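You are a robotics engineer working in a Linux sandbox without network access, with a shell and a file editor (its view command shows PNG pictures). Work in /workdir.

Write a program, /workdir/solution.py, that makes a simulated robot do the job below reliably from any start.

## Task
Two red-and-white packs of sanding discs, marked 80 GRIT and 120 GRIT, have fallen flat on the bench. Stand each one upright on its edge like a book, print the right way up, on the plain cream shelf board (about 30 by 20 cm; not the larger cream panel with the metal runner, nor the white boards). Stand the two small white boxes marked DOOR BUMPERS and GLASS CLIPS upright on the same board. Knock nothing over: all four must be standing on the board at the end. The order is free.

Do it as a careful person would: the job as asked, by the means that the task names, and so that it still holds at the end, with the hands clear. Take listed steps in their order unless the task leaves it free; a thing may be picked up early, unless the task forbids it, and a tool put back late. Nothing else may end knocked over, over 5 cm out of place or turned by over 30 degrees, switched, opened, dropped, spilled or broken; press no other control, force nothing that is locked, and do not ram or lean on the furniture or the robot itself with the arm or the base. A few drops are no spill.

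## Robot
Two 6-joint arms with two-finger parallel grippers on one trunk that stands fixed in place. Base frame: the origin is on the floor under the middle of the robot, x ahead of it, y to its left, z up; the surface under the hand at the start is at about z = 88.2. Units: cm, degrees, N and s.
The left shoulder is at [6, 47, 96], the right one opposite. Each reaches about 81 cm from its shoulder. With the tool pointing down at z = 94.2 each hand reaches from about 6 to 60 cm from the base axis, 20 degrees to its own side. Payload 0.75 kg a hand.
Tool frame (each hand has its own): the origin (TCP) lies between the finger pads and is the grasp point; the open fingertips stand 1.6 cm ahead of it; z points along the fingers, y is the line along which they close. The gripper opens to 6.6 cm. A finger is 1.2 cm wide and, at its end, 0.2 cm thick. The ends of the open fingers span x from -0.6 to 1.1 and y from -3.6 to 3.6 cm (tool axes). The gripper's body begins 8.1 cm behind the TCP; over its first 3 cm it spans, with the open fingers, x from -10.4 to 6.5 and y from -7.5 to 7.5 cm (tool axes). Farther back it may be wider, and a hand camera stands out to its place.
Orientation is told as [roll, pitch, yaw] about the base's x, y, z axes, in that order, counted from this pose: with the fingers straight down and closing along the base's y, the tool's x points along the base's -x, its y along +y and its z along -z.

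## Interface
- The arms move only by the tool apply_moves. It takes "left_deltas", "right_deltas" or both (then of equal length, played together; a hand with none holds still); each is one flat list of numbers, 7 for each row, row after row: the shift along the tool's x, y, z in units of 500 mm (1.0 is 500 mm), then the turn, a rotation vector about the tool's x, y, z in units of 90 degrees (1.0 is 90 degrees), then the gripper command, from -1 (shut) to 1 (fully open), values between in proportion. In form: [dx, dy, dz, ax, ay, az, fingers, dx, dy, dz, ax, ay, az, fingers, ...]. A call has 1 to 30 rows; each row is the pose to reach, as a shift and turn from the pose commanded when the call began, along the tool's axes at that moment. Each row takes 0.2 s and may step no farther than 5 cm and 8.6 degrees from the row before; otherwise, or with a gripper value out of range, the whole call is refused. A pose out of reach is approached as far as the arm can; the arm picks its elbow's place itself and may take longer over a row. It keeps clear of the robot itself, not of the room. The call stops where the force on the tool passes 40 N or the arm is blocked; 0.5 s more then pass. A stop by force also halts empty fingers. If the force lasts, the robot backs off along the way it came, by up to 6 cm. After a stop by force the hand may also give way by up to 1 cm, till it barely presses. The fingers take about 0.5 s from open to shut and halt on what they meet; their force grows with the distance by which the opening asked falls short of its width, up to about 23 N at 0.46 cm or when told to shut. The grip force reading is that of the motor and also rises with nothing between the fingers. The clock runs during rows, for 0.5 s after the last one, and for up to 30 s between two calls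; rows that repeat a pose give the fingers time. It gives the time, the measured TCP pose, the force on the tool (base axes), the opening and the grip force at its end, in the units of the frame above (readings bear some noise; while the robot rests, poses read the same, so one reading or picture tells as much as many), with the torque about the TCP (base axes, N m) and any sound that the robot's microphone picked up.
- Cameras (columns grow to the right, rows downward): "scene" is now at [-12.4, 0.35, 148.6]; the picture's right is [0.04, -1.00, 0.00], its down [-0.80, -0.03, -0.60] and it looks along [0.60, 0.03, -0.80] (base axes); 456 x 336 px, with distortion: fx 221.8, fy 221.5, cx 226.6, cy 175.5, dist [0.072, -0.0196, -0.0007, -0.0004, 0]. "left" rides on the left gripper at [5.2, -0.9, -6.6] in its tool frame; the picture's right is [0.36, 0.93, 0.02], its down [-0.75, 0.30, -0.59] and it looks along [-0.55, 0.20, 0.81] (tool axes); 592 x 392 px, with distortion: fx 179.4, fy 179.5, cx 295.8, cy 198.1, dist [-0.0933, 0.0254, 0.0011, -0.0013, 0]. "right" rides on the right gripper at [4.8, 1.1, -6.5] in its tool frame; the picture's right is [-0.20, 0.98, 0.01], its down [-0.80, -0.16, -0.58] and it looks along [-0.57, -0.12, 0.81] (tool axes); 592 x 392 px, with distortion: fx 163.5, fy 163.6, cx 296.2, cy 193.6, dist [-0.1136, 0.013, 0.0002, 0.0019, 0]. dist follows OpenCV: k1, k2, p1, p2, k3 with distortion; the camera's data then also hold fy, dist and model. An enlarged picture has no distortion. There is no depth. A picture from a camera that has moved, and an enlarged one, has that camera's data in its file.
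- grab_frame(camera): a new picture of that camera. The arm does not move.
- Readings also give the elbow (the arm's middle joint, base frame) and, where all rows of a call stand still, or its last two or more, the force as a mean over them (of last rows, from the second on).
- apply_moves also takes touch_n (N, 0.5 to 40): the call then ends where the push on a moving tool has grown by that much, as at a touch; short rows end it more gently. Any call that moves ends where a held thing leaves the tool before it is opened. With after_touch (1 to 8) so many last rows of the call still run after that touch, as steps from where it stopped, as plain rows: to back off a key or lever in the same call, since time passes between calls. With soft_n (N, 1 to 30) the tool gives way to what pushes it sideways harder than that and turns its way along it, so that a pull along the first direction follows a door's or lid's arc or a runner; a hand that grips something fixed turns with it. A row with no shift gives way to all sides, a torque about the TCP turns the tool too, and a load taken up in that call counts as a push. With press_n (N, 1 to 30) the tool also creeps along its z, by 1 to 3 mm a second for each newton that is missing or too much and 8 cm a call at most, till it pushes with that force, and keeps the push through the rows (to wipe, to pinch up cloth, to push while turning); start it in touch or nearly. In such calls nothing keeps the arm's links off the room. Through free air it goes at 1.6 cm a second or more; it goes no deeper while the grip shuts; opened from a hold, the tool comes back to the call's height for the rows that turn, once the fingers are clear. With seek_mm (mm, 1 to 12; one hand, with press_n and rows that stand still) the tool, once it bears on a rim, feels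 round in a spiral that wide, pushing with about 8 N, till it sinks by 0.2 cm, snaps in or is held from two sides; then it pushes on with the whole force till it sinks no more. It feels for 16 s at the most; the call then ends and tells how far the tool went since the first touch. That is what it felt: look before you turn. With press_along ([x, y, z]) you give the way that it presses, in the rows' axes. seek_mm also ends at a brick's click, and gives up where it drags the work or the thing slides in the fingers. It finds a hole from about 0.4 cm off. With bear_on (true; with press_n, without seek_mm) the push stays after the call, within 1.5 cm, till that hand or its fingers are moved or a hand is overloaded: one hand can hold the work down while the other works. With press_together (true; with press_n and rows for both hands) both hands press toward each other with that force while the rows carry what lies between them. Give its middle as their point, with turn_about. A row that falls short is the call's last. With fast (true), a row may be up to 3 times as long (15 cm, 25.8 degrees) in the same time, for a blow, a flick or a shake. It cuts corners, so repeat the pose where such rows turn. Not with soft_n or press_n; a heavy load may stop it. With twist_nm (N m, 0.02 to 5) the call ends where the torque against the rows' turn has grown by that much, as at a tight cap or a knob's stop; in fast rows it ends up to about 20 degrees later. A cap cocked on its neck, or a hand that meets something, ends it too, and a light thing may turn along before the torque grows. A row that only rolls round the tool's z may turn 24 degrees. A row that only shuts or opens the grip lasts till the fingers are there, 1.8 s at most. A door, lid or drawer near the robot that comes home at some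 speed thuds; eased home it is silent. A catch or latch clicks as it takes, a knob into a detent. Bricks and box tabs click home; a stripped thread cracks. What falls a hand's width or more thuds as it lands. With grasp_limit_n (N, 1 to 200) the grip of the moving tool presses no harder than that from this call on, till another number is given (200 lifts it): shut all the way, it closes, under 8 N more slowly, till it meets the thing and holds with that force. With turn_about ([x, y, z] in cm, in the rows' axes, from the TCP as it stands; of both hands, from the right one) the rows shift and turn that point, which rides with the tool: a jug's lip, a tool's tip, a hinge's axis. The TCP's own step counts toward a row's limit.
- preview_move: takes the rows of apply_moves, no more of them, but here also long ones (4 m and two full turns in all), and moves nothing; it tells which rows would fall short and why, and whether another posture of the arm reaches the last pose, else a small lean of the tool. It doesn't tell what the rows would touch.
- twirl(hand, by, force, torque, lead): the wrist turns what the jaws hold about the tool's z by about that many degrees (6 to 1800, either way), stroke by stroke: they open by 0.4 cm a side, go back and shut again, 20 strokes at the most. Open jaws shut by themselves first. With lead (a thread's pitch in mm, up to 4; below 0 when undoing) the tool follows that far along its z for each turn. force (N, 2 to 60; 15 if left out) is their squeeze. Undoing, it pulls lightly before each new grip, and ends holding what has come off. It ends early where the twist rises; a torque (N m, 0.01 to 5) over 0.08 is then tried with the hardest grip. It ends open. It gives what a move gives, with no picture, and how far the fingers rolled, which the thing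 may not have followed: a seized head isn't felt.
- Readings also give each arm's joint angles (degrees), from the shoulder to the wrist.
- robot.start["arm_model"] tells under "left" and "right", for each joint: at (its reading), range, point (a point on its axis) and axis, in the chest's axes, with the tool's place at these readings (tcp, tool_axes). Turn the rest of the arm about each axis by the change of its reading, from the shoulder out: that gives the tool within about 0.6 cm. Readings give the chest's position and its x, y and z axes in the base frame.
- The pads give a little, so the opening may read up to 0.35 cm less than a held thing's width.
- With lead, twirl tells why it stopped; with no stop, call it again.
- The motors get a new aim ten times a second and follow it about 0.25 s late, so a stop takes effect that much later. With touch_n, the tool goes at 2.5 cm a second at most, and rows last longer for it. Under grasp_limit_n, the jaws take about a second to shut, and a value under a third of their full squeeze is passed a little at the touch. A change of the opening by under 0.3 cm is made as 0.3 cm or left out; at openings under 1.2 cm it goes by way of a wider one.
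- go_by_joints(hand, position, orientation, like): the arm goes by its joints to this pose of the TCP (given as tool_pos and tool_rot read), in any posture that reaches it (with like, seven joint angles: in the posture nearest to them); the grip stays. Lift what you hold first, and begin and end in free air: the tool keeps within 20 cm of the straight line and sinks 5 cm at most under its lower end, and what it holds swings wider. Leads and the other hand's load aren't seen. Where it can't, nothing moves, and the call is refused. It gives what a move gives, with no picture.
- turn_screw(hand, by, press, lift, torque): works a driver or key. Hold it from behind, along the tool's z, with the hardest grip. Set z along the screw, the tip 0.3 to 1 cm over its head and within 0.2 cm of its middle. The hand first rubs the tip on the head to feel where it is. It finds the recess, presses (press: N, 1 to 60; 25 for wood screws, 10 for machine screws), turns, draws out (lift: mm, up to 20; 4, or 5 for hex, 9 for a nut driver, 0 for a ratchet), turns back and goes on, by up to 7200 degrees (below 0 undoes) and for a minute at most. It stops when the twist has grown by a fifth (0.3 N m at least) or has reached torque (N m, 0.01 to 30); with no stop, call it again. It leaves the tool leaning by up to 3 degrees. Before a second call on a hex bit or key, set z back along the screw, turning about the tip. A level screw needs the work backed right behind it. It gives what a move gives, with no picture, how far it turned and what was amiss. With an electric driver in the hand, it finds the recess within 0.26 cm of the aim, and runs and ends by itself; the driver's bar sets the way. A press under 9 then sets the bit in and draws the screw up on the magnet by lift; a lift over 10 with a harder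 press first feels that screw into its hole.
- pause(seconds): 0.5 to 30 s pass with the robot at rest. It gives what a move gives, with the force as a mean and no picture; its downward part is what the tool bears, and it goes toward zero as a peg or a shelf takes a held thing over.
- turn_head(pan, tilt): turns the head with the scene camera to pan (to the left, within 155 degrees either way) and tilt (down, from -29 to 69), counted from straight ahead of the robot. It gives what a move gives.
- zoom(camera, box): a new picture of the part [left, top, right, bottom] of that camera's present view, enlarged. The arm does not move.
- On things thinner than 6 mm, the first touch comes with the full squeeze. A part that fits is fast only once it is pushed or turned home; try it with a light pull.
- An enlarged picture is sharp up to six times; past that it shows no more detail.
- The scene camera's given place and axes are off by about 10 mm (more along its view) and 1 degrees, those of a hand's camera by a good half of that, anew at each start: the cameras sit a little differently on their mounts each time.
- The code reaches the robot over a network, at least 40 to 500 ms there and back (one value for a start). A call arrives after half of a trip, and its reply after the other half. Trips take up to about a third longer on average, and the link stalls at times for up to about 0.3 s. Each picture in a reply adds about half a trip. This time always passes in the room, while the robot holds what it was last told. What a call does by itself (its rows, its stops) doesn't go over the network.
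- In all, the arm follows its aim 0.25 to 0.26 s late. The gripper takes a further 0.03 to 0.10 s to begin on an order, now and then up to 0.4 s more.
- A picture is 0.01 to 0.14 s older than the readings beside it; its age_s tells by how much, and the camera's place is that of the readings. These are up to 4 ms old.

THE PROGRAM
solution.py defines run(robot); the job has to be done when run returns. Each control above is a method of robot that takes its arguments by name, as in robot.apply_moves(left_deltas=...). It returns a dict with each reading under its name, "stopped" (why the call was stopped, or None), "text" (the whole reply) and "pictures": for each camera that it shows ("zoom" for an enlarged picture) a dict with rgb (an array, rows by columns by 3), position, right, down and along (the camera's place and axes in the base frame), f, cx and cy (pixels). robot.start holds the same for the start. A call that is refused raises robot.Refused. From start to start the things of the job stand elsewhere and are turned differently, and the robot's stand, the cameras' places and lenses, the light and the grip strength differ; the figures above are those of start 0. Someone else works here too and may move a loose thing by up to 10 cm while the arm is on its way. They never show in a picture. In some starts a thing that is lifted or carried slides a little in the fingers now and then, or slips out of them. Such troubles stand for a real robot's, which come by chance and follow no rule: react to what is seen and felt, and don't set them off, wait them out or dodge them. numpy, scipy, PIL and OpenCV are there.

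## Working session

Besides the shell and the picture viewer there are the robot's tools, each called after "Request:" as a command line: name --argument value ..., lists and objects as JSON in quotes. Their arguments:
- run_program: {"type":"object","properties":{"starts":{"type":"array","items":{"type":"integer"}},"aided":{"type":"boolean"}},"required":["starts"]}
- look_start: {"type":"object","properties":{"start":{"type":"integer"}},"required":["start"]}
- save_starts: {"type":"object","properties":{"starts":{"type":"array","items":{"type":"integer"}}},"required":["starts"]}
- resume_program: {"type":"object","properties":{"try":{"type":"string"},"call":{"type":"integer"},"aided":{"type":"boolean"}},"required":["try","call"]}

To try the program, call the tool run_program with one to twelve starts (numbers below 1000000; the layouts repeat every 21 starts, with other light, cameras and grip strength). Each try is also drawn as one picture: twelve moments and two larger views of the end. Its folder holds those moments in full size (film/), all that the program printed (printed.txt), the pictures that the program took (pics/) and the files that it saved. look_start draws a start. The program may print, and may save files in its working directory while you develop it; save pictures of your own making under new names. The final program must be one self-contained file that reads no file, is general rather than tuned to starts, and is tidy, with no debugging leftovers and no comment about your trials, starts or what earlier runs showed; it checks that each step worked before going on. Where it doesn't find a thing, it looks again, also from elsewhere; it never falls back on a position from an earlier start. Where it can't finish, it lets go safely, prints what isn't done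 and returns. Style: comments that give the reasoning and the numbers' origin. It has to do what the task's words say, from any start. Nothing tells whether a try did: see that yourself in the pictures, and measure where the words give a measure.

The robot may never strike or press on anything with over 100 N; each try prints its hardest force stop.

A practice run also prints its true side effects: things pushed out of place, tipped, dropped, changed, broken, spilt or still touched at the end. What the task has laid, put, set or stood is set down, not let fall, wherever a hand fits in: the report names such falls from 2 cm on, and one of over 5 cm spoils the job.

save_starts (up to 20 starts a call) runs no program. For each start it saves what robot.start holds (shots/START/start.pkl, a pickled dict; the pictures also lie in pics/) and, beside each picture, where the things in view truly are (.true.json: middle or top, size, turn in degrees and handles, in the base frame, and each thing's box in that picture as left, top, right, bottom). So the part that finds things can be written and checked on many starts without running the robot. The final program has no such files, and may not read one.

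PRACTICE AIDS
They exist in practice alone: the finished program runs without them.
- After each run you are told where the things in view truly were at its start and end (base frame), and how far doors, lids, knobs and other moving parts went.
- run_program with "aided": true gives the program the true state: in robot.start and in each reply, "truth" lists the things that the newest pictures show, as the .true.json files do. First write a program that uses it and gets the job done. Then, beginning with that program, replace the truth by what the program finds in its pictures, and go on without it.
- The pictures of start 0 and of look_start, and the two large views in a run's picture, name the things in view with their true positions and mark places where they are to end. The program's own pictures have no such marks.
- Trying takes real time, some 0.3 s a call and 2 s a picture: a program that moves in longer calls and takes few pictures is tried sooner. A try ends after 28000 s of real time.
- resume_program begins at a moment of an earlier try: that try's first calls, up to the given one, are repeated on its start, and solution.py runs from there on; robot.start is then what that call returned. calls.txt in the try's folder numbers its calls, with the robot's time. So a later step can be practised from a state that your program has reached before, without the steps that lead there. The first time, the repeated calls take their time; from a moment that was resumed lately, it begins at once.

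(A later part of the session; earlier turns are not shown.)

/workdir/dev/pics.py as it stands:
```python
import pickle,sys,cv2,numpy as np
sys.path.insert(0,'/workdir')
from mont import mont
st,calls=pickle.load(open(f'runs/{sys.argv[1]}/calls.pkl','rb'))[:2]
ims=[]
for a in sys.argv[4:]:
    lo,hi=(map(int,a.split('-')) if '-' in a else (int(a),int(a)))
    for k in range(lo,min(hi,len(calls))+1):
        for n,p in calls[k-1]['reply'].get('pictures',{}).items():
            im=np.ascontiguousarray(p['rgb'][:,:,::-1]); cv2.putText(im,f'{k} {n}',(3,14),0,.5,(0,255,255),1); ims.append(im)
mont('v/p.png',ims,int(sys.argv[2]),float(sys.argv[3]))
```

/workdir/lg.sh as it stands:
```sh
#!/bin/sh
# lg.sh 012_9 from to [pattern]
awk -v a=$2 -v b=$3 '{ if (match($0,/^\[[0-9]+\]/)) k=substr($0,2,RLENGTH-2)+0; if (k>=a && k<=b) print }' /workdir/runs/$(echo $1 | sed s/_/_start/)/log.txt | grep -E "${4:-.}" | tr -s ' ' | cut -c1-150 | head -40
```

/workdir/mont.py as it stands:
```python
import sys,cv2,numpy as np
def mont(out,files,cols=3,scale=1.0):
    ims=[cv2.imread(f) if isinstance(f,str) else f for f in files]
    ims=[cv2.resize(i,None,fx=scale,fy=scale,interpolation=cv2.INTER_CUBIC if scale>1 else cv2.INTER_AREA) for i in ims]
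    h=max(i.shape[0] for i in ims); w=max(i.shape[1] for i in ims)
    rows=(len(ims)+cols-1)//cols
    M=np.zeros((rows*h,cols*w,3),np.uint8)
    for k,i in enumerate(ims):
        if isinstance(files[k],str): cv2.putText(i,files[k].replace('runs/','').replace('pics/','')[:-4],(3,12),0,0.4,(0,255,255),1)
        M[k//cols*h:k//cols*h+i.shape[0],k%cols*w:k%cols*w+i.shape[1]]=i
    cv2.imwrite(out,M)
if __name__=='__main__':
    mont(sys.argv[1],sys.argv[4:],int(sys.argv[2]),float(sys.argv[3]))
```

Request:
run_program --starts '[2102,2103,2111,2112,2113,2114,2115,2116,2117,2118,2119,2120]'

```text
start 2102: the program ran to its end; ended at 574 s after 405 calls; force stops 0; side effects: kit box tipped; kit box tipped; kit box on the floor; picture: runs/023_start2102/film.png
truly, at the start (base frame, cm): sanding disc pack middle [36.6, 20.0, 89.5], turned -89.0 degrees; adjustable shelf middle [51.8, -9.9, 89.0], turned -86.0 degrees; sanding disc pack middle [41.6, -34.6, 89.5], turned -84.0 degrees; hardware kit box middle [56.9, -33.8, 93.6], turned -155.0 degrees; hardware kit box middle [69.5, 13.5, 93.6], turned 13.0 degrees
truly, at the end (base frame, cm): sanding disc pack middle [44.9, -10.4, 96.4], turned -86.0 degrees; adjustable shelf middle [51.9, -9.9, 89.0], turned -86.0 degrees; sanding disc pack middle [52.7, -20.8, 96.4], turned 4.0 degrees; hardware kit box middle [32.4, -22.9, 2.6], turned 34.0 degrees; hardware kit box middle [66.3, -4.6, 92.6], turned 94.0 degrees; carpenter pencil middle [32.3, 72.0, 88.4], turned 96.0 degrees; cordless drill direction switch middle [64.3, 50.5, 111.2], turned to -25.0 degrees (shut -25.0, open 25.0); bar pull middle [38.3, 72.7, 88.6], turned -84.0 degrees; cordless drill middle [71.4, 50.8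, 101.7], turned 2.0 degrees; cordless drill trigger middle [68.5, 50.7, 102.9], slid to -0.0 (shut 0.0, open 0.8); battery pack middle [66.9, 50.7, 90.6], turned 2.0 degrees; cabinet knob middle [65.6, -61.5, 89.5], turned -131.0 degrees; battery pack middle [60.0, 85.0, 103.1], turned -164.0 degrees
truly, parts that move: cordless drill trigger slides from 0 (shut) to 8 (open) mm: -0 at the start, -0 to -0 on the way, -0 at the end; cordless drill direction switch turns from -25 (shut) to 25 (open) degrees: -25 at the start, -25 to -25 on the way, -25 at the end; hinge mounting plate slides from 0 (shut) to 12 (open) mm: -0 at the start, -0 to -0 on the way, -0 at the end; toggle clamp lever turns from 0 (shut) to 80 (open) degrees: 80 at the start, 80 to 80 on the way, 80 at the end; drawer runner rail slides from 0 (shut) to 12 (open) mm: -0 at the start, -0 to -0 on the way, -0 at the end; front hinge plate screw slides from 0 (shut) to 12 (open) mm: 0 at the start, 0 to 0 on the way, 0 at the end; back hinge plate screw slides from 0 (shut) to 12 (open) mm: 0 at the start, 0 to 0 on the way, 0 at the end; left runner screw slides from 0 (shut) to 12 (open) mm: 12 at the start, 12 to 12 on the way, 12 at the end
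Trouble with a small box: it has slipped out of the fingers. Looking again.
Not done: a small box can't be found.
Not done: a small box can't be found.

start 2103: the program ran to its end; ended at 379 s after 248 calls; force stops 0; side effects: none; picture: runs/023_start2103/film.png
truly, at the start (base frame, cm): sanding disc pack middle [38.1, 27.1, 89.9], turned -94.0 degrees; adjustable shelf middle [49.8, -0.1, 89.3], turned -88.0 degrees; sanding disc pack middle [34.8, -26.8, 89.9], turned -94.0 degrees; hardware kit box middle [48.8, -31.0, 93.9], turned -180.0 degrees; hardware kit box middle [60.1, 28.2, 93.9], turned 155.0 degrees
truly, at the end (base frame, cm): sanding disc pack middle [42.5, 5.8, 97.6], turned 91.0 degrees; adjustable shelf middle [49.8, -0.1, 89.3], turned -88.0 degrees; sanding disc pack middle [49.1, -12.0, 97.6], turned 4.0 degrees; hardware kit box middle [51.7, -1.2, 95.7], turned -117.0 degrees; hardware kit box middle [53.2, 10.8, 95.7], turned -179.0 degrees; cabinet knob middle [55.4, -50.6, 89.9], turned -68.0 degrees; slab drawer front middle [40.0, -81.2, 89.4], turned -110.0 degrees; cabinet knob middle [58.3, -66.7, 89.9], turned -78.0 degrees; carpenter pencil middle [44.0, 80.3, 88.7], turned -94.0 degrees; impact driver direction switch middle [69.9, -41.8, 111.5], turned to -25.0 degrees (shut -25.0, open 25.0); cordless drill direction switch middle [71.8, 53.7, 111.5], turned to -25.0 degrees (shut -25.0, open 25.0); bar pull middle [50.0, 80.0, 89.0], turned -94.0 degrees; impact driver middle [74.4, -41.3, 102.0], turned 6.0 degrees; cordless drill middle [78.8, 52.7, 102.0], turned -8.0 degrees
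truly, parts that move: impact driver direction switch turns from -25 (shut) to 25 (open) degrees: -25 at the start, -25 to -25 on the way, -25 at the end; cordless drill direction switch turns from -25 (shut) to 25 (open) degrees: -25 at the start, -25 to -25 on the way, -25 at the end; toggle clamp lever turns from 0 (shut) to 80 (open) degrees: 80 at the start, 80 to 80 on the way, 80 at the end; cordless drill trigger slides from 0 (shut) to 8 (open) mm: -0 at the start, -0 to -0 on the way, -0 at the end; hinge mounting plate slides from 0 (shut) to 12 (open) mm: -0 at the start, -0 to -0 on the way, -0 at the end; right dowel slides from 0 (shut) to 14 (open) mm: -0 at the start, -0 to -0 on the way, -0 at the end; front hinge plate screw slides from 0 (shut) to 12 (open) mm: 0 at the start, 0 to 0 on the way, 0 at the end; back hinge plate screw slides from 0 (shut) to 12 (open) mm: 0 at the start, 0 to 0 on the way, 0 at the end
Trouble with a pack of sanding discs: it has been moved. Looking again.
Done: both packs and both boxes stand upright on the board.

start 2111: the program ran to its end; ended at 373 s after 255 calls; force stops 0; side effects: none; picture: runs/023_start2111/film.png
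truly, at the start (base frame, cm): sanding disc pack middle [29.0, 15.2, 88.9], turned -93.0 degrees; adjustable shelf middle [35.1, -13.4, 88.4], turned 87.0 degrees; sanding disc pack middle [29.7, -41.2, 88.9], turned -120.0 degrees; hardware kit box middle [45.5, -36.0, 92.8], turned -92.0 degrees; hardware kit box middle [61.8, 2.7, 92.8], turned -87.0 degrees; hinge mounting plate middle [56.9, -17.8, 89.6], slid to -0.0 (shut 0.0, open 1.2); impact driver middle [65.9, -52.5, 101.1], turned 7.0 degrees; impact driver trigger middle [65.6, -52.6, 102.2], slid to -0.0 (shut 0.0, open 0.8); cabinet side panel middle [65.0, -22.5, 88.4], turned -89.0 degrees; battery pack middle [64.0, -52.7, 90.0], turned 7.0 degrees; cabinet knob middle [51.0, -61.9, 88.8], turned -39.0 degrees; drawer runner rail middle [72.2, -22.4, 89.5], slid to -0.0 (shut 0.0, open 1.2); cabinet knob middle [54.8, -67.3, 88.8], turned -36.0 degrees
truly, at the end (base frame, cm): sanding disc pack middle [29.2, -7.0, 96.3], turned -92.0 degrees; adjustable shelf middle [35.1, -13.4, 88.4], turned 88.0 degrees; sanding disc pack middle [41.0, -19.5, 96.3], turned 88.0 degrees; hardware kit box middle [30.1, -21.3, 94.6], turned -94.0 degrees; hardware kit box middle [40.0, -5.2, 94.6], turned -92.0 degrees; impact driver direction switch middle [61.4, -53.1, 110.5], turned to -25.0 degrees (shut -25.0, open 25.0); carpenter pencil middle [34.4, 68.8, 87.8], turned 87.0 degrees; bar pull middle [40.4, 68.5, 88.0], turned -93.0 degrees; cordless drill direction switch middle [62.5, 42.4, 110.5], turned to -25.0 degrees (shut -25.0, open 25.0); impact driver middle [65.9, -52.5, 101.1], turned 7.0 degrees; cabinet knob middle [51.0, -61.9, 88.8], turned -39.0 degrees; cordless drill middle [69.5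, 41.5, 101.1], turned -7.0 degrees; cabinet knob middle [54.8, -67.3, 88.8], turned -36.0 degrees; battery pack middle [64.0, -52.7, 90.0], turned 7.0 degrees; battery pack middle [63.9, 77.1, 102.5], turned -173.0 degrees; battery pack middle [65.0, 42.1, 90.0], turned -7.0 degrees
truly, parts that move: hinge mounting plate slides from 0 (shut) to 12 (open) mm: -0 at the start, -0 to -0 on the way, -0 at the end; impact driver trigger slides from 0 (shut) to 8 (open) mm: -0 at the start, -0 to -0 on the way, -0 at the end; drawer runner rail slides from 0 (shut) to 12 (open) mm: -0 at the start, -0 to -0 on the way, -0 at the end; cordless drill direction switch turns from -25 (shut) to 25 (open) degrees: -25 at the start, -25 to -25 on the way, -25 at the end; impact driver direction switch turns from -25 (shut) to 25 (open) degrees: -25 at the start, -25 to -25 on the way, -25 at the end; cordless drill trigger slides from 0 (shut) to 8 (open) mm: -0 at the start, -0 to -0 on the way, -0 at the end; toggle clamp lever turns from 0 (shut) to 80 (open) degrees: 80 at the start, 80 to 80 on the way, 80 at the end; right runner screw slides from 0 (shut) to 12 (open) mm: 0 at the start, 0 to 0 on the way, 0 at the end
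Trouble with a small box: the way is out of reach. Looking again.
Trouble with a pack of sanding discs: it has been moved. Looking again.
Done: both packs and both boxes stand upright on the board.

start 2112: the program ran to its end; ended at 323 s after 208 calls; force stops 0; side effects: none; picture: runs/023_start2112/film.png
truly, at the start (base frame, cm): sanding disc pack middle [29.6, 18.1, 89.3], turned -80.0 degrees; adjustable shelf middle [36.2, -7.6, 88.7], turned 91.0 degrees; sanding disc pack middle [29.2, -36.8, 89.3], turned -90.0 degrees; hardware kit box middle [44.6, -38.3, 93.5], turned -38.0 degrees; hardware kit box middle [63.5, 10.6, 93.5], turned -19.0 degrees; impact driver direction switch middle [64.5, -48.9, 110.9], turned to -25.0 degrees (shut -25.0, open 25.0); impact driver middle [69.0, -48.1, 101.5], turned 10.0 degrees; impact driver trigger middle [68.7, -48.1, 102.6], slid to -0.0 (shut 0.0, open 0.8); hinge mounting plate middle [66.0, -12.9, 89.9], slid to -0.0 (shut 0.0, open 1.2); battery pack middle [67.1, -48.4, 90.3], turned 10.0 degrees; cabinet knob middle [53.5, -62.8, 89.3], turned -70.0 degrees; cabinet side panel middle [73.6, -18.4, 88.7], turned -94.0 degrees
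truly, at the end (base frame, cm): sanding disc pack middle [29.7, -2.8, 97.1], turned -90.0 degrees; adjustable shelf middle [36.2, -7.6, 88.7], turned 91.0 degrees; sanding disc pack middle [35.0, -19.5, 97.1], turned 0.0 degrees; hardware kit box middle [41.1, -8.8, 95.3], turned -90.0 degrees; hardware kit box middle [40.0, 3.4, 95.3], turned 0.0 degrees; cordless drill direction switch middle [60.0, 46.5, 110.9], turned to -25.0 degrees (shut -25.0, open 25.0); carpenter pencil middle [29.0, 71.7, 88.2], turned -97.0 degrees; impact driver direction switch middle [64.5, -48.9, 110.9], turned to -25.0 degrees (shut -25.0, open 25.0); cordless drill middle [67.0, 46.0, 101.5], turned -4.0 degrees; bar pull middle [37.7, 75.2, 88.4], turned -63.0 degrees; cabinet knob middle [53.5, -62.8, 89.3], turned -70.0 degrees; impact driver middle [69.0, -48.1, 101.5], turned 10.0 degrees; cabinet knob middle [53.3, -74.1, 89.3], turned -87.0 degrees; battery pack middle [62.5, 46.3, 90.3], turned -4.0 degrees; battery pack middle [59.4, 81.2, 102.8], turned -170.0 degrees; slab drawer front middle [38.7, -85.6, 88.8], turned -79.0 degrees
truly, parts that move: impact driver direction switch turns from -25 (shut) to 25 (open) degrees: -25 at the start, -25 to -25 on the way, -25 at the end; impact driver trigger slides from 0 (shut) to 8 (open) mm: -0 at the start, -0 to -0 on the way, -0 at the end; hinge mounting plate slides from 0 (shut) to 12 (open) mm: -0 at the start, -0 to -0 on the way, -0 at the end; cordless drill direction switch turns from -25 (shut) to 25 (open) degrees: -25 at the start, -25 to -25 on the way, -25 at the end; cordless drill trigger slides from 0 (shut) to 8 (open) mm: -0 at the start, -0 to -0 on the way, -0 at the end; toggle clamp lever turns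 from 0 (shut) to 80 (open) degrees: 80 at the start, 80 to 80 on the way, 80 at the end; left runner screw slides from 0 (shut) to 12 (open) mm: 12 at the start, 12 to 12 on the way, 12 at the end; front hinge plate screw slides from 0 (shut) to 12 (open) mm: 0 at the start, 0 to 0 on the way, 0 at the end
Done: both packs and both boxes stand upright on the board.

start 2113: the program ran to its end; ended at 292 s after 207 calls; force stops 0; side effects: none; picture: runs/023_start2113/film.png
truly, at the start (base frame, cm): sanding disc pack middle [27.9, 22.7, 90.2], turned -86.0 degrees; adjustable shelf middle [34.4, -2.2, 89.5], turned 91.0 degrees; sanding disc pack middle [31.6, -31.2, 90.2], turned -86.0 degrees; hardware kit box middle [46.0, -31.8, 94.2], turned 158.0 degrees; hardware kit box middle [67.5, 14.4, 94.2], turned 2.0 degrees; hinge mounting plate middle [63.0, -5.6, 90.7], slid to -0.0 (shut 0.0, open 1.2); impact driver direction switch middle [67.6, -41.0, 111.7], turned to -25.0 degrees (shut -25.0, open 25.0)
truly, at the end (base frame, cm): sanding disc pack middle [28.3, 2.5, 98.0], turned -89.0 degrees; adjustable shelf middle [34.4, -2.2, 89.5], turned 91.0 degrees; sanding disc pack middle [34.1, -13.0, 98.0], turned 1.0 degrees; hardware kit box middle [39.6, -3.3, 96.0], turned -89.0 degrees; hardware kit box middle [37.7, 8.2, 96.0], turned 1.0 degrees; cordless drill direction switch middle [57.0, 53.8, 111.7], turned to -25.0 degrees (shut -25.0, open 25.0); cordless drill middle [64.1, 53.8, 102.3], turned 0.0 degrees; bar pull middle [36.5, 73.8, 89.2], turned -102.0 degrees; cabinet knob middle [54.2, -52.4, 90.1], turned -106.0 degrees; battery pack middle [59.6, 53.8, 91.1], turned 0.0 degrees; impact driver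 direction switch middle [67.6, -41.0, 111.7], turned to -25.0 degrees (shut -25.0, open 25.0); slab drawer front middle [41.5, -80.6, 89.6], turned -90.0 degrees; cabinet knob middle [61.4, -63.5, 90.1], turned -47.0 degrees; impact driver middle [72.0, -39.9, 102.3], turned 14.0 degrees
truly, parts that move: hinge mounting plate slides from 0 (shut) to 12 (open) mm: -0 at the start, -0 to -0 on the way, -0 at the end; impact driver direction switch turns from -25 (shut) to 25 (open) degrees: -25 at the start, -25 to -25 on the way, -25 at the end; cordless drill direction switch turns from -25 (shut) to 25 (open) degrees: -25 at the start, -25 to -25 on the way, -25 at the end; cordless drill trigger slides from 0 (shut) to 8 (open) mm: -0 at the start, -0 to -0 on the way, -0 at the end; sander switch turns from -25 (shut) to 25 (open) degrees: -25 at the start, -25 to -25 on the way, -25 at the end; toggle clamp lever turns from 0 (shut) to 80 (open) degrees: 80 at the start, 80 to 80 on the way, 80 at the end; drawer runner rail slides from 0 (shut) to 12 (open) mm: -0 at the start, -0 to -0 on the way, -0 at the end; front hinge plate screw slides from 0 (shut) to 12 (open) mm: 0 at the start, 0 to 0 on the way, 0 at the end
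Done: both packs and both boxes stand upright on the board.

start 2114: the program ran to its end; ended at 364 s after 220 calls; force stops 0; side effects: none; picture: runs/023_start2114/film.png
truly, at the start (base frame, cm): sanding disc pack middle [31.4, 18.6, 89.5], turned -79.0 degrees; adjustable shelf middle [39.7, -9.6, 88.8], turned 179.0 degrees; sanding disc pack middle [26.1, -35.1, 89.5], turned -94.0 degrees; hardware kit box middle [46.6, -33.9, 93.3], turned 38.0 degrees; hardware kit box middle [47.4, 11.0, 93.3], turned -38.0 degrees; impact driver direction switch middle [61.1, -51.1, 111.0], turned to -25.0 degrees (shut -25.0, open 25.0); impact driver middle [65.7, -50.6, 101.6], turned 6.0 degrees; hinge mounting plate middle [63.3, -16.0, 90.1], slid to -0.0 (shut 0.0, open 1.2); impact driver trigger middle [65.3, -50.7, 102.7], slid to -0.0 (shut 0.0, open 0.8)
truly, at the end (base frame, cm): 
truly, parts that move: impact driver direction switch turns from -25 (shut) to 25 (open) degrees: -25 at the start, -25 to -25 on the way, -25 at the end; hinge mounting plate slides from 0 (shut) to 12 (open) mm: -0 at the start, -0 to -0 on the way, -0 at the end; impact driver trigger slides from 0 (shut) to 8 (open) mm: -0 at the start, -0 to -0 on the way, -0 at the end; cordless drill direction switch turns from -25 (shut) to 25 (open) degrees: -25 at the start, -25 to -25 on the way, -25 at the end; cordless drill trigger slides from 0 (shut) to 8 (open) mm: -0 at the start, -0 to -0 on the way, -0 at the end; toggle clamp lever turns from 0 (shut) to 80 (open) degrees: 80 at the start, 80 to 80 on the way, 80 at the end; front hinge plate screw slides from 0 (shut) to 12 (open) mm: 0 at the start, 0 to 0 on the way, 0 at the end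; back hinge plate screw slides from 0 (shut) to 12 (open) mm: 0 at the start, 0 to 0 on the way, 0 at the end
Trouble with a pack of sanding discs: it has been moved. Looking again.
Done: both packs and both boxes stand upright on the board.

start 2115: the program ran to its end; ended at 357 s after 223 calls; force stops 0; side effects: none; picture: runs/023_start2115/film.png
truly, at the start (base frame, cm): sanding disc pack middle [38.7, 31.1, 88.7], turned -85.0 degrees; adjustable shelf middle [54.0, 5.9, 88.2], turned -85.0 degrees; sanding disc pack middle [43.5, -22.7, 88.7], turned -85.0 degrees; hardware kit box middle [64.7, -26.5, 93.3], turned 5.0 degrees; hardware kit box middle [60.5, 31.1, 93.3], turned -83.0 degrees
truly, at the end (base frame, cm): sanding disc pack middle [50.5, 17.5, 95.7], turned -175.0 degrees; adjustable shelf middle [54.0, 5.9, 88.2], turned -85.0 degrees; sanding disc pack middle [47.2, 0.4, 95.7], turned -84.0 degrees; hardware kit box middle [57.4, -3.2, 95.1], turned 5.0 degrees; hardware kit box middle [57.5, 8.5, 95.1], turned -84.0 degrees; cordless drill direction switch middle [68.1, 61.9, 110.4], turned to -25.0 degrees (shut -25.0, open 25.0); slab drawer front middle [53.2, -72.9, 88.3], turned -85.0 degrees; cordless drill middle [75.2, 62.0, 101.0], turned 1.0 degrees; carpenter pencil middle [36.6, 84.1, 87.7], turned 95.0 degrees; bar pull middle [42.6, 84.6, 87.8], turned -85.0 degrees
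truly, parts that move: cordless drill direction switch turns from -25 (shut) to 25 (open) degrees: -25 at the start, -25 to -25 on the way, -25 at the end; cordless drill trigger slides from 0 (shut) to 8 (open) mm: -0 at the start, -0 to -0 on the way, -0 at the end; impact driver direction switch turns from -25 (shut) to 25 (open) degrees: -25 at the start, -25 to -25 on the way, -25 at the end; impact driver trigger slides from 0 (shut) to 8 (open) mm: -0 at the start, -0 to -0 on the way, -0 at the end; right runner screw slides from 0 (shut) to 12 (open) mm: 0 at the start, 0 to 0 on the way, 0 at the end; front hinge plate screw slides from 0 (shut) to 12 (open) mm: 0 at the start, 0 to 0 on the way, 0 at the end; hinge mounting plate slides from 0 (shut) to 12 (open) mm: -0 at the start, -0 to -0 on the way, -0 at the end; back hinge plate screw slides from 0 (shut) to 12 (open) mm: 0 at the start, 0 to 0 on the way, 0 at the end
Done: both packs and both boxes stand upright on the board.

start 2116: the program ran to its end; ended at 334 s after 219 calls; force stops 0; side effects: none; picture: runs/023_start2116/film.png
truly, at the start (base frame, cm): sanding disc pack middle [30.6, 32.6, 88.9], turned -85.0 degrees; adjustable shelf middle [47.1, 6.6, 88.4], turned -88.0 degrees; sanding disc pack middle [35.1, -21.2, 88.9], turned -85.0 degrees; hardware kit box middle [56.9, -25.8, 92.5], turned 133.0 degrees; hardware kit box middle [51.5, 32.4, 92.5], turned 130.0 degrees; hinge mounting plate middle [67.6, 0.2, 89.6], slid to -0.0 (shut 0.0, open 1.2)
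truly, at the end (base frame, cm): sanding disc pack middle [45.5, 17.3, 95.9], turned -176.0 degrees; adjustable shelf middle [47.1, 6.6, 88.4], turned -88.0 degrees; sanding disc pack middle [45.8, -5.4, 95.9], turned 3.0 degrees; hardware kit box middle [42.0, 6.0, 94.3], turned -88.0 degrees; hardware kit box middle [51.5, 7.0, 94.3], turned 91.0 degrees; cordless drill direction switch middle [60.2, 63.3, 110.5], turned to -25.0 degrees (shut -25.0, open 25.0); cordless drill middle [67.3, 63.3, 101.1], turned 1.0 degrees; slab drawer front middle [45.1, -71.7, 88.4], turned -90.0 degrees; battery pack middle [62.8, 63.3, 90.0], turned 1.0 degrees; cabinet knob middle [65.2, -45.8, 88.8], turned -133.0 degrees
truly, parts that move: hinge mounting plate slides from 0 (shut) to 12 (open) mm: -0 at the start, -0 to -0 on the way, -0 at the end; impact driver direction switch turns from -25 (shut) to 25 (open) degrees: -25 at the start, -25 to -25 on the way, -25 at the end; impact driver trigger slides from 0 (shut) to 8 (open) mm: -0 at the start, -0 to -0 on the way, -0 at the end; cordless drill direction switch turns from -25 (shut) to 25 (open) degrees: -25 at the start, -25 to -25 on the way, -25 at the end; right runner screw slides from 0 (shut) to 12 (open) mm: 0 at the start, 0 to 0 on the way, 0 at the end; cordless drill trigger slides from 0 (shut) to 8 (open) mm: -0 at the start, -0 to -0 on the way, -0 at the end; drawer runner rail slides from 0 (shut) to 12 (open) mm: -0 at the start, -0 to -0 on the way, -0 at the end; front hinge plate screw slides from 0 (shut) to 12 (open) mm: 0 at the start, 0 to 0 on the way, 0 at the end
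Done: both packs and both boxes stand upright on the board.

start 2117: the program ran to its end; ended at 349 s after 209 calls; force stops 0; side effects: none; picture: runs/023_start2117/film.png
truly, at the start (base frame, cm): sanding disc pack middle [33.8, 32.7, 89.7], turned -87.0 degrees; adjustable shelf middle [43.5, 4.8, 89.1], turned 100.0 degrees; sanding disc pack middle [36.5, -21.2, 89.7], turned -87.0 degrees; hardware kit box middle [64.2, 21.7, 93.3], turned 117.0 degrees; hardware kit box middle [56.8, -24.7, 93.3], turned -14.0 degrees
truly, at the end (base frame, cm): sanding disc pack middle [41.7, 15.1, 96.5], turned -170.0 degrees; adjustable shelf middle [43.5, 4.8, 89.1], turned 100.0 degrees; sanding disc pack middle [45.4, -5.8, 96.5], turned 10.0 degrees; hardware kit box middle [49.6, 5.8, 95.1], turned 101.0 degrees; hardware kit box middle [40.0, 3.2, 95.1], turned 9.0 degrees; cordless drill direction switch middle [64.3, 62.4, 111.2], turned to -25.0 degrees (shut -25.0, open 25.0); slab drawer front middle [48.6, -71.8, 89.1], turned -98.0 degrees; cordless drill middle [71.4, 62.2, 101.8], turned -1.0 degrees; carpenter pencil middle [33.7, 85.8, 88.5], turned -87.0 degrees; bar pull middle [39.7, 86.1, 88.7], turned -87.0 degrees; battery pack middle [66.9, 62.3, 90.7], turned -1.0 degrees; cabinet knob middle [66.9, -54.1, 89.6], turned -39.0 degrees
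truly, parts that move: cordless drill direction switch turns from -25 (shut) to 25 (open) degrees: -25 at the start, -25 to -25 on the way, -25 at the end; cordless drill trigger slides from 0 (shut) to 8 (open) mm: -0 at the start, -0 to -0 on the way, -0 at the end; toggle clamp lever turns from 0 (shut) to 80 (open) degrees: 80 at the start, 80 to 80 on the way, 80 at the end; hinge mounting plate slides from 0 (shut) to 12 (open) mm: -0 at the start, -0 to -0 on the way, -0 at the end; drawer runner rail slides from 0 (shut) to 12 (open) mm: -0 at the start, -0 to -0 on the way, -0 at the end; right dowel slides from 0 (shut) to 14 (open) mm: -0 at the start, -0 to -0 on the way, -0 at the end; left runner screw slides from 0 (shut) to 12 (open) mm: 12 at the start, 12 to 12 on the way, 12 at the end; front hinge plate screw slides from 0 (shut) to 12 (open) mm: 0 at the start, 0 to 0 on the way, 0 at the end
Done: both packs and both boxes stand upright on the board.

start 2118: the program ran to its end; ended at 465 s after 256 calls; force stops 0; side effects: none; picture: runs/023_start2118/film.png
truly, at the start (base frame, cm): sanding disc pack middle [31.4, 20.5, 90.4], turned -78.0 degrees; adjustable shelf middle [40.4, -8.5, 89.8], turned 94.0 degrees; sanding disc pack middle [26.4, -32.9, 90.4], turned -94.0 degrees; hardware kit box middle [45.4, -43.7, 94.4], turned 23.0 degrees; hardware kit box middle [56.3, 15.9, 94.4], turned -121.0 degrees; impact driver direction switch middle [61.7, -48.7, 111.9], turned to -25.0 degrees (shut -25.0, open 25.0); impact driver middle [66.2, -48.2, 102.5], turned 6.0 degrees; hinge mounting plate middle [64.1, -13.6, 91.0], slid to -0.0 (shut 0.0, open 1.2); impact driver trigger middle [65.9, -48.2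, 103.6], slid to -0.0 (shut 0.0, open 0.8); cabinet knob middle [46.6, -58.6, 90.2], turned -132.0 degrees; battery pack middle [64.3, -48.4, 91.4], turned 6.0 degrees; cabinet side panel middle [71.6, -19.3, 89.8], turned -96.0 degrees
truly, at the end (base frame, cm): sanding disc pack middle [40.1, -20.7, 97.5], turned -176.0 degrees; adjustable shelf middle [40.4, -8.5, 89.8], turned 94.0 degrees; sanding disc pack middle [33.3, -11.3, 97.5], turned 94.0 degrees; hardware kit box middle [45.5, -9.3, 96.2], turned 94.0 degrees; hardware kit box middle [43.0, 1.6, 96.2], turned -175.0 degrees; cabinet knob middle [46.6, -58.6, 90.2], turned -132.0 degrees; carpenter pencil middle [36.7, 73.6, 89.2], turned 86.0 degrees; impact driver middle [66.2, -48.2, 102.5], turned 6.0 degrees; bar pull middle [42.6, 73.2, 89.4], turned -94.0 degrees; cordless drill middle [71.3, 45.8, 102.5], turned -8.0 degrees; cabinet knob middle [52.6, -73.8, 90.2], turned -147.0 degrees; slab drawer front middle [32.0, -83.0, 89.8], turned -112.0 degrees; battery pack middle [64.3, -48.4, 91.4], turned 6.0 degrees; battery pack middle [64.0, -66.6, 91.4], turned 1.0 degrees; battery pack middle [66.8, 46.4, 91.4], turned -8.0 degrees
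truly, parts that move: impact driver direction switch turns from -25 (shut) to 25 (open) degrees: -25 at the start, -25 to -25 on the way, -25 at the end; hinge mounting plate slides from 0 (shut) to 12 (open) mm: -0 at the start, -0 to -0 on the way, -0 at the end; impact driver trigger slides from 0 (shut) to 8 (open) mm: -0 at the start, -0 to -0 on the way, -0 at the end; cordless drill direction switch turns from -25 (shut) to 25 (open) degrees: -25 at the start, -25 to -25 on the way, -25 at the end; cordless drill trigger slides from 0 (shut) to 8 (open) mm: -0 at the start, -0 to -0 on the way, -0 at the end; toggle clamp lever turns from 0 (shut) to 80 (open) degrees: 80 at the start, 80 to 80 on the way, 80 at the end; right dowel slides from 0 (shut) to 14 (open) mm: -0 at the start, -0 to -0 on the way, -0 at the end; front hinge plate screw slides from 0 (shut) to 12 (open) mm: 0 at the start, 0 to 0 on the way, 0 at the end
Done: both packs and both boxes stand upright on the board.

start 2119: the program ran to its end; ended at 343 s after 228 calls; force stops 0; side effects: none; picture: runs/023_start2119/film.png
truly, at the start (base frame, cm): sanding disc pack middle [26.7, 22.5, 89.4], turned -90.0 degrees; adjustable shelf middle [34.0, -2.0, 88.8], turned -2.0 degrees; sanding disc pack middle [26.3, -31.5, 89.4], turned -90.0 degrees; hardware kit box middle [42.9, -27.6, 93.5], turned 49.0 degrees; hardware kit box middle [46.7, 19.3, 93.5], turned 173.0 degrees; impact driver direction switch middle [62.3, -44.2, 111.0], turned to -25.0 degrees (shut -25.0, open 25.0); impact driver middle [66.8, -43.4, 101.6], turned 10.0 degrees; hinge mounting plate middle [62.7, -7.6, 90.1], slid to -0.0 (shut 0.0, open 1.2); impact driver trigger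 middle [66.5, -43.5, 102.7], slid to -0.0 (shut 0.0, open 0.8); battery pack middle [64.9, -43.7, 90.4], turned 10.0 degrees; cabinet knob middle [48.7, -55.9, 89.4], turned -49.0 degrees; cabinet side panel middle [70.5, -12.9, 88.8], turned -93.0 degrees
truly, at the end (base frame, cm): sanding disc pack middle [21.7, -0.4, 96.9], turned -92.0 degrees; adjustable shelf middle [34.0, -2.0, 88.8], turned -2.0 degrees; sanding disc pack middle [30.4, -2.0, 96.9], turned 104.0 degrees; hardware kit box middle [42.0, -8.2, 95.3], turned -1.0 degrees; hardware kit box middle [42.7, 2.5, 95.3], turned 179.0 degrees; cordless drill middle [66.1, 50.7, 101.6], turned -4.0 degrees; cabinet knob middle [48.7, -55.9, 89.4], turned -49.0 degrees; slab drawer front middle [35.4, -74.0, 88.9], turned -76.0 degrees; carpenter pencil middle [27.0, 74.1, 88.3], turned -96.0 degrees; impact driver middle [66.8, -43.4, 101.6], turned 10.0 degrees; cabinet knob middle [53.3, -69.5, 89.4], turned -144.0 degrees; bar pull middle [37.0, 80.1, 88.5], turned -79.0 degrees; battery pack middle [61.6, 51.1, 90.4], turned -4.0 degrees; battery pack middle [64.9, -43.7, 90.4], turned 10.0 degrees; battery pack middle [66.4, -61.4, 90.4], turned 25.0 degrees; battery pack middle [58.9, 86.0, 102.9], turned -170.0 degrees
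truly, parts that move: impact driver direction switch turns from -25 (shut) to 25 (open) degrees: -25 at the start, -25 to -25 on the way, -25 at the end; hinge mounting plate slides from 0 (shut) to 12 (open) mm: -0 at the start, -0 to -0 on the way, -0 at the end; impact driver trigger slides from 0 (shut) to 8 (open) mm: -0 at the start, -0 to -0 on the way, -0 at the end; cordless drill direction switch turns from -25 (shut) to 25 (open) degrees: -25 at the start, -25 to -25 on the way, -25 at the end; cordless drill trigger slides from 0 (shut) to 8 (open) mm: -0 at the start, -0 to -0 on the way, -0 at the end; toggle clamp lever turns from 0 (shut) to 80 (open) degrees: 80 at the start, 80 to 80 on the way, 80 at the end; front hinge plate screw slides from 0 (shut) to 12 (open) mm: 0 at the start, 0 to 0 on the way, 0 at the end; back hinge plate screw slides from 0 (shut) to 12 (open) mm: 0 at the start, 0 to 0 on the way, 0 at the end
Trouble with a pack of sanding discs: it has been moved. Looking again.
Done: both packs and both boxes stand upright on the board.

start 2120: the program ran to its end; ended at 395 s after 236 calls; force stops 0; side effects: none; picture: runs/023_start2120/film.png
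truly, at the start (base frame, cm): sanding disc pack middle [26.3, 26.1, 89.9], turned -89.0 degrees; adjustable shelf middle [37.0, 1.5, 89.2], turned -83.0 degrees; sanding disc pack middle [26.9, -27.9, 89.9], turned -89.0 degrees; hardware kit box middle [41.6, -27.4, 93.7], turned -57.0 degrees; hardware kit box middle [51.0, 20.4, 93.7], turned -88.0 degrees; hinge mounting plate middle [62.3, -5.3, 90.4], slid to -0.0 (shut 0.0, open 1.2)
truly, at the end (base frame, cm): sanding disc pack middle [35.2, 12.3, 97.4], turned 8.0 degrees; adjustable shelf middle [37.0, 1.5, 89.2], turned -83.0 degrees; sanding disc pack middle [31.1, -5.7, 97.4], turned 97.0 degrees; hardware kit box middle [41.8, -7.6, 95.5], turned 8.0 degrees; hardware kit box middle [39.3, 3.4, 95.5], turned 8.0 degrees; cordless drill direction switch middle [57.8, 55.1, 111.4], turned to -25.0 degrees (shut -25.0, open 25.0); cordless drill middle [64.9, 54.7, 101.9], turned -3.0 degrees; cabinet knob middle [49.9, -56.7, 89.7], turned -113.0 degrees; cordless drill trigger middle [62.0, 54.8, 103.1], slid to -0.0 (shut 0.0, open 0.8); impact driver direction switch middle [62.9, -40.3, 111.4], turned to -25.0 degrees (shut -25.0, open 25.0); cabinet knob middle [50.6, -64.9, 89.7], turned -95.0 degrees; slab drawer front middle [35.3, -78.3, 89.3], turned -92.0 degrees; impact driver middle [67.4, -39.4, 101.9], turned 11.0 degrees; carpenter pencil middle [25.9, 79.6, 88.7], turned 96.0 degrees; battery pack middle [60.4, 54.9, 90.8], turned -3.0 degrees; bar pull middle [35.9, 80.6, 88.9], turned -86.0 degrees
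truly, parts that move: hinge mounting plate slides from 0 (shut) to 12 (open) mm: -0 at the start, -0 to -0 on the way, -0 at the end; cordless drill direction switch turns from -25 (shut) to 25 (open) degrees: -25 at the start, -25 to -25 on the way, -25 at the end; impact driver direction switch turns from -25 (shut) to 25 (open) degrees: -25 at the start, -25 to -25 on the way, -25 at the end; impact driver trigger slides from 0 (shut) to 8 (open) mm: -0 at the start, -0 to -0 on the way, -0 at the end; cordless drill trigger slides from 0 (shut) to 8 (open) mm: -0 at the start, -0 to -0 on the way, -0 at the end; toggle clamp lever turns from 0 (shut) to 80 (open) degrees: 80 at the start, 80 to 80 on the way, 80 at the end; right dowel slides from 0 (shut) to 14 (open) mm: -0 at the start, -0 to -0 on the way, -0 at the end; front hinge plate screw slides from 0 (shut) to 12 (open) mm: 0 at the start, 0 to 0 on the way, 0 at the end
Trouble with a pack of sanding discs: it has been moved. Looking again.
Done: both packs and both boxes stand upright on the board.
```

View /workdir/runs/023_start2102/film.png

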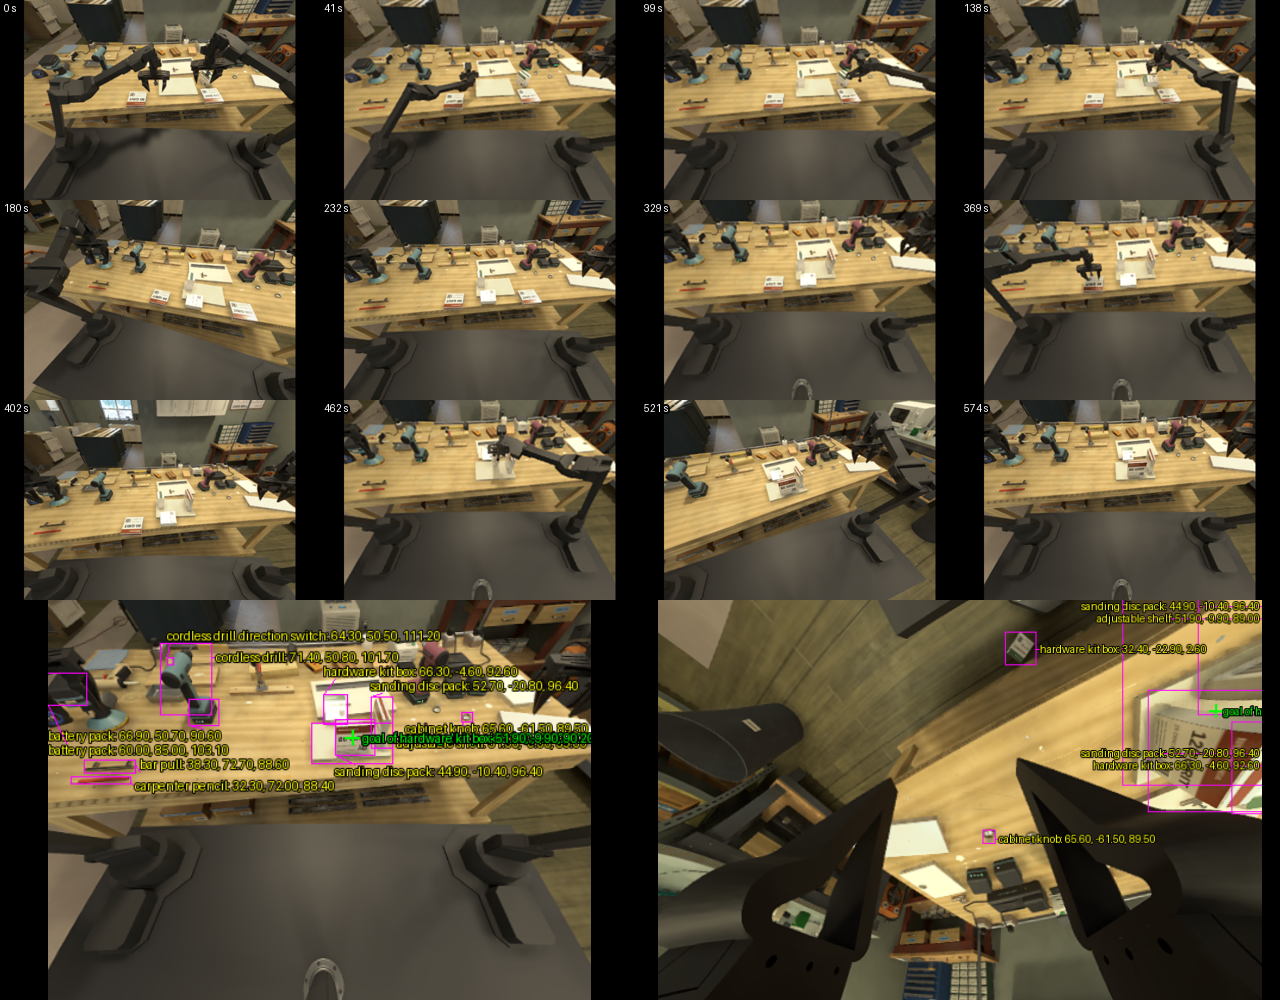

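```bash
cd /workdir && ./lg.sh 023_2102 0 405 "> |TROUBLE|plan_|find " | cut -c1-175; echo; ./lg.sh 023_2102 12 45 "fit_near|move|grip"
```

```text
[9] find True<pack [36.81 21.21 89.45] yaw -88.6 up [-0. 1. -0.]>[12.6 2.68 13.14]
[10] find True<pack [ 42.25 -33.51 89.47] yaw -83.1 up [ 0. 1. -0.]>[12.61 2.71 13.1 ]
[11] find True<small [69.9 14.97 93.56] yaw -167.1 up [-0. 0. 1.]>[ 9.02 5. 10.89]
[12] find True<small [ 57.57 -32.61 93.55] yaw 25.4 up [ 0. -0. 1.]>[ 8.93 4.97 10.88]
[12] plan_placing (<left slant -77 tip [1.45 1.44] pitch 90 cost 6.6>, arr(14, 4, 4))
[12] > take <small [69.9 14.97 93.56] yaw -167.1 up [-0. 0. 1.]> <left slant -77 tip [1.45 1.44] pitch 90 cost 6.6>
[36] > set_down left <small [55.03 2.41 98.16] yaw -175.8 up [-0. -0. 1.]>
[51] plan_placing (<right slant 42 tip [0. 0.44] pitch 90 cost 0.9>, arr(17, 4, 4))
[51] > take <small [ 57.54 -32.59 93.55] yaw 25.3 up [ 0. -0. 1.]> <right slant 42 tip [0. 0.44] pitch 90 cost 0.9>
[72] TROUBLE in play the arm was stopped
[72] TROUBLE in advance it has slipped out of the fingers
[84] find True<small [ 56.36 -22.37 92.67] yaw 178.6 up [0.01 1. 0.01]>[ 8.93 4.97 10.88]
[84] > slide <small [ 56.36 -22.37 92.67] yaw 178.6 up [0.01 1. 0.01]> <right [-20.77 21.66 0. ] cost 8.5>
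[111] find False
[115] find False
[122] find False
[129] find False
[138] find False
[138] > slide <pack [ 42.25 -33.52 89.47] yaw -83.1 up [ 0. 1. -0.]> <right [-1.93 -0.23 0. ] cost 2.3>
[160] find False
[163] find False
[172] find False
[180] find False
[189] find False
[189] plan_placing (<right slant 21 tip [0. 3.35] pitch 26 cost 2.4>, arr(33, 4, 4))
[189] > take <pack [ 40.86 -33.63 89.46] yaw -82.4 up [ 0. 1. -0.]> <right slant 21 tip [0. 3.35] pitch 26 cost 2.4>
[210] > set_down right <pack [ 53.07 -19.29 99.26] yaw 4.3 up [-0. 0. 1.]>
[228] find False
[232] find False
[235] find False
[241] find False
[250] find False
[250] > slide <pack [36.87 21.28 89.46] yaw -88.6 up [-0. 1. -0.]> <left [-3.16 -0.38 0. ] cost 2.2>
[270] find False
[274] find False
[281] find False
[288] find False
[297] find False
[297] plan_placing (<right slant -42 tip [0. 4.17] pitch 12 cost 3.2>, arr(37, 4, 4))
[297] > take <pack [34.38 21.07 89.46] yaw -88.7 up [-0. 1. -0.]> <right slant -42 tip [0. 4.17] pitch 12 cost 3.2>

[14] fit_near hand small sight/g support 0.99 [ 0.3 -1.48 0.97] [ 2.4 -2.3 -0.3]
[15] fit_near scene small look_at/sight support 0.00 [0. 0. 0.] [ 0. -0. -0.]
[16] move [-0.01 0.11 0.07] [-0.4 -0. -0. ] F [-15.7, 17.3, 1.8] w 6.6 q [ -47. 49. 61. 90. 57. -106.]
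[17] fit_near hand small sight/g support 0.98 [ 0.03 -0.25 0.18] [ 0. -0. -0.3]
[18] fit_near scene small look_at/sight support 0.00 [0. 0. 0.] [ 0. -0. -0.]
[23] grip F [-7.0, 6.8, 3.2] w 4.88
[24] move [-0.1 0.03 -0.95] [-0.1 1.1 0.2] F [0.0, 0.4, -11.4] w 4.88 q [-44. 53. 46. 83. 55. -92.]
[25] move [ 0.05 -0.11 -1.01] [-0.1 0.8 0.2] F [23.7, -24.3, -7.4] w 4.88 q [-48. 51. 51. 85. 56. -96.]
[26] fit_near hand small watch_held/carry support 0.93 [0.06 0.03 0.52] [ 0.5 -1. -0.2]
[26] fit_near hand small watch_held/carry support 0.87 [0.08 0.07 0.13] [ 0.7 -1. 0. ]
[27] fit_near scene small look_at/watch_held support 0.00 [ 0. -0. 0.] [-0. 0. -0.]
[28] fit_near scene shelf look_at/follow support 0.96 [ 0.01 0.01 -0. ] [ 0. -0. 0.]
[29] move [-0.05 0.06 -1.13] [0.1 0.8 0.3] F [21.5, -24.9, -7.8] w 4.88 q [-48. 51. 52. 83. 56. -96.]
[30] move [-0.06 -0.06 -0.66] [-0.1 0.9 0.4] F [-9.8, 19.4, -2.6] w 4.88 q [ -62. 47. 57. 84. 63. -100.]
[31] fit_near hand small watch_held/carry support 0.96 [-0. 0. 0.] [-0. 0. -0.1]
[31] fit_near hand small watch_held/carry support 0.93 [-0.01 -0.01 2.99] [ 0. -0.1 -0.2]
[32] fit_near scene small look_at/watch_held support 0.00 [0. 0. 0.] [-0. 0. -0.]
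[33] fit_near scene shelf look_at/follow support 0.96 [-0. -0.01 -0. ] [ 0. -0. 0.1]
[43] grip F [7.8, -14.6, -2.1] w 6.58
[44] move [-0.12 -0.02 -0.33] [-0.2 0.4 0.4] F [9.7, -22.9, -4.5] w 6.58 q [ -70. 41. 71. 86. 70. -109.]
```

```bash
cd /workdir && ./lg.sh 023_2102 60 84 "fit_near|move|grip|#|TROU|plan" | cut -c1-150; echo; ./lg.sh 023_2102 297 345 "fit_near|move|grip|#|TROU|plan|>"; python3 dev/pics.py 023_start2102 4 1 65-111 | tail -3
```

```text
[65] grip F [-7.8, -2.1, 0.7] w 4.88
[66] move [-0.01 0.04 -0.33] [-0.6 0.6 0.3] F [1.7, 1.5, -12.3] w 4.85 q [ 10. 8. 101. 22. 31. -28.]
[67] move [-0.11 -0.04 -0.18] [-0.1 0.4 0.1] F [-13.3, -4.9, -2.7] w 4.88 q [ 17. 9. 100. 8. 28. -7.]
[68] fit_near hand small watch_held/carry support 0.83 [-0.14 -0.02 0.12] [-0.4 1.1 0.2]
[68] fit_near hand small watch_held/carry support 0.91 [-0.19 -0.05 0.54] [-0.2 0.8 -0. ]
[69] fit_near scene small look_at/watch_held support 0.83 [-0.32 -0.09 -0.68] [ 0.3 -0.4 -0.5]
[70] fit_near scene shelf look_at/follow support 0.97 [0. 0. 0.] [ 0. -0. 0.]
[71] move [ 0.04 -0.11 -0.16] [-0.3 0.3 -0.3] F [-13.5, -5.4, -4.4] w 4.85 q [17. 9. 99. 7. 28. -7.]
 # 72 apply_moves stopped in row 6 (right hand): the held thing left the tool; the commanded pose is now the measured one []
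[72] TROUBLE in play the arm was stopped
[72] TROUBLE in advance it has slipped out of the fingers
[75] grip F [-3.7, 2.8, -6.8] w 6.55
[76] fit_near scene shelf look_at/follow support 0.96 [ 0. 0.04 -0. ] [-0. 0. 0.1]
[77] fit_near scene pack look_at/follow support 0.98 [ 0. -0. 0.] [-0. -0. -0.]
[78] fit_near scene pack look_at/follow support 0.96 [ 0. -0. -0.] [-0. -0. -0.]
[79] fit_near scene small look_at/follow support 0.98 [-0.01 0.05 -0. ] [ 0. -0. 0.1]
[80] fit_near scene small look_at/follow support 0.00 [ 0.13 -0.34 -0. ] [-0. 0. -1.3]

[297] plan_placing (<right slant -42 tip [0. 4.17] pitch 12 cost 3.2>, arr(37, 4, 4))
[297] > take <pack [34.38 21.07 89.46] yaw -88.7 up [-0. 1. -0.]> <right slant -42 tip [0. 4.17] pitch 12 cost 3.2>
[300] fit_near hand pack sight/g support 0.96 [-0.41 -0.45 0.2 ] [ 0.2 0.1 -0.6]
[301] fit_near scene pack look_at/sight support 0.97 [-0. 0.02 -0. ] [-0. -0. -0.2]
[302] move [-0.09 0.07 0.09] [ 0.1 -0.1 -0.1] F [0.0, 3.1, 4.5] w 6.6 q [ 84. 45. 83. -115. 47. 53.]
[303] fit_near hand pack sight/g support 0.90 [-0.13 -0.26 -0.15] [-0.1 0.4 0.3]
[304] fit_near scene pack look_at/sight support 0.97 [-0.01 0.02 -0. ] [-0. -0. -0.2]
[311] move [-0.01 -0.08 -0.17] [-0.2 0.2 -0.2] F [3.2, 18.3, -10.4] w 6.6 q [ 80. 49. 72. -112. 41. 47.]
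[312] grip F [2.9, 14.9, -1.8] w 2.71
[313] move [ 0. 0.07 -0.15] [ 0. 0.5 -0.2] F [0.3, 0.0, -9.5] w 2.71 q [ 80. 45. 71. -106. 39. 39.]
[314] move [0.02 0.02 0.03] [ 0.1 -0.1 -0.2] F [5.6, 20.6, -3.6] w 2.71 q [ 71. 30. 73. -55. 29. 14.]
[315] fit_near hand pack watch_held/carry support 1.00 [ 0.25 0.17 -0.19] [-0.4 -0.8 -0.5]
[315] fit_near hand pack watch_held/carry support 0.00 [ 0.01 -0.18 -0.09] [ 1.4 -0.3 1.7]
[316] fit_near scene pack look_at/watch_held support 0.00 [ 0. -0. 0.] [ 0. 0. -0.]
[317] fit_near scene shelf look_at/follow support 0.96 [0.02 0. 0. ] [ 0. -0. -0.]
[318] move [ 0.04 -0.05 -0.33] [-0.5 0.1 -0.2] F [5.3, 22.1, -3.6] w 2.71 q [ 70. 29. 74. -53. 28. 12.]
 # 319 apply_moves None [('heard', 'thud')]
[320] move [-0.08 0. -0.08] [-0. 0.2 -0.4] F [-11.9, -13.9, -7.0] w 2.71 q [ 48. 22. 71. -30. 58. 56.]
[321] fit_near hand pack watch_held/carry support 0.98 [2.56 0.25 1.22] [ 4. -32.4 -0.3]
[321] fit_near hand pack watch_held/carry support 0.98 [2.57 0.25 4.22] [ 4. -32.4 -0.3]
[322] fit_near scene pack look_at/watch_held support 0.82 [-0.54 -0.2 0.62] [ 0.5 -0.9 -0.2]
[323] fit_near scene shelf look_at/follow support 0.98 [0.02 0. 0. ] [ 0. -0. 0.]
[323] plan_placing (<right slant -9 tip [0.54 4.25] pitch 56 cost 0.0>, arr(26, 4, 4))
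[324] move [-0.01 -0.05 -0.28] [-0.2 0.4 -0.1] F [0.3, -2.5, -8.7] w 2.71 q [ 48. 22. 69. -30. 60. 54.]
[325] move [0.04 0.09 0.07] [-0.2 -0.1 0. ] F [-19.3, -15.3, -11.6] w 2.71 q [ 40. 32. 45. 9. 96. -53.]
[326] fit_near hand pack watch_held/carry support 0.93 [-0.45 -0.32 0.2 ] [-2.9 3.4 -0.3]
[326] fit_near hand pack watch_held/carry support 0.86 [-0.15 -0.7 3.26] [-2.1 1. -0. ]
[327] fit_near scene pack look_at/watch_held support 0.95 [ 0.27 0.25 -0.5 ] [ 2.1 -3. 0.2]
[328] fit_near scene shelf look_at/follow support 0.97 [ 0.04 -0. 0. ] [ 0. -0. 0.1]
[329] > set_down right <pack [45.09 -9.06 99.28] yaw -85.7 up [-0. 0. 1.]>
[336] grip F [4.3, 4.2, 1.2] w 6.6
[337] move [ 0.09 -0.03 0.1 ] [-0.2 -0. -0. ] F [-20.3, -14.3, -11.7] w 6.6 q [ 38. 31. 43. 10. 97. -55.]
[340] fit_near scene shelf look_at/follow support 0.98 [ 0.03 -0.01 0. ] [ 0. -0. -0.]
[341] fit_near scene pack look_at/follow support 0.93 [ 0.1 -0.11 -0. ] [-0. -0.1 0.3]
[342] fit_near scene pack look_at/follow support 0.88 [0. 0.01 0. ] [ 0.1 -0. -0.1]
[343] fit_near scene small look_at/follow support 0.00 [-0.86 -0.98 -0. ] [0. 0. 3.9]
```

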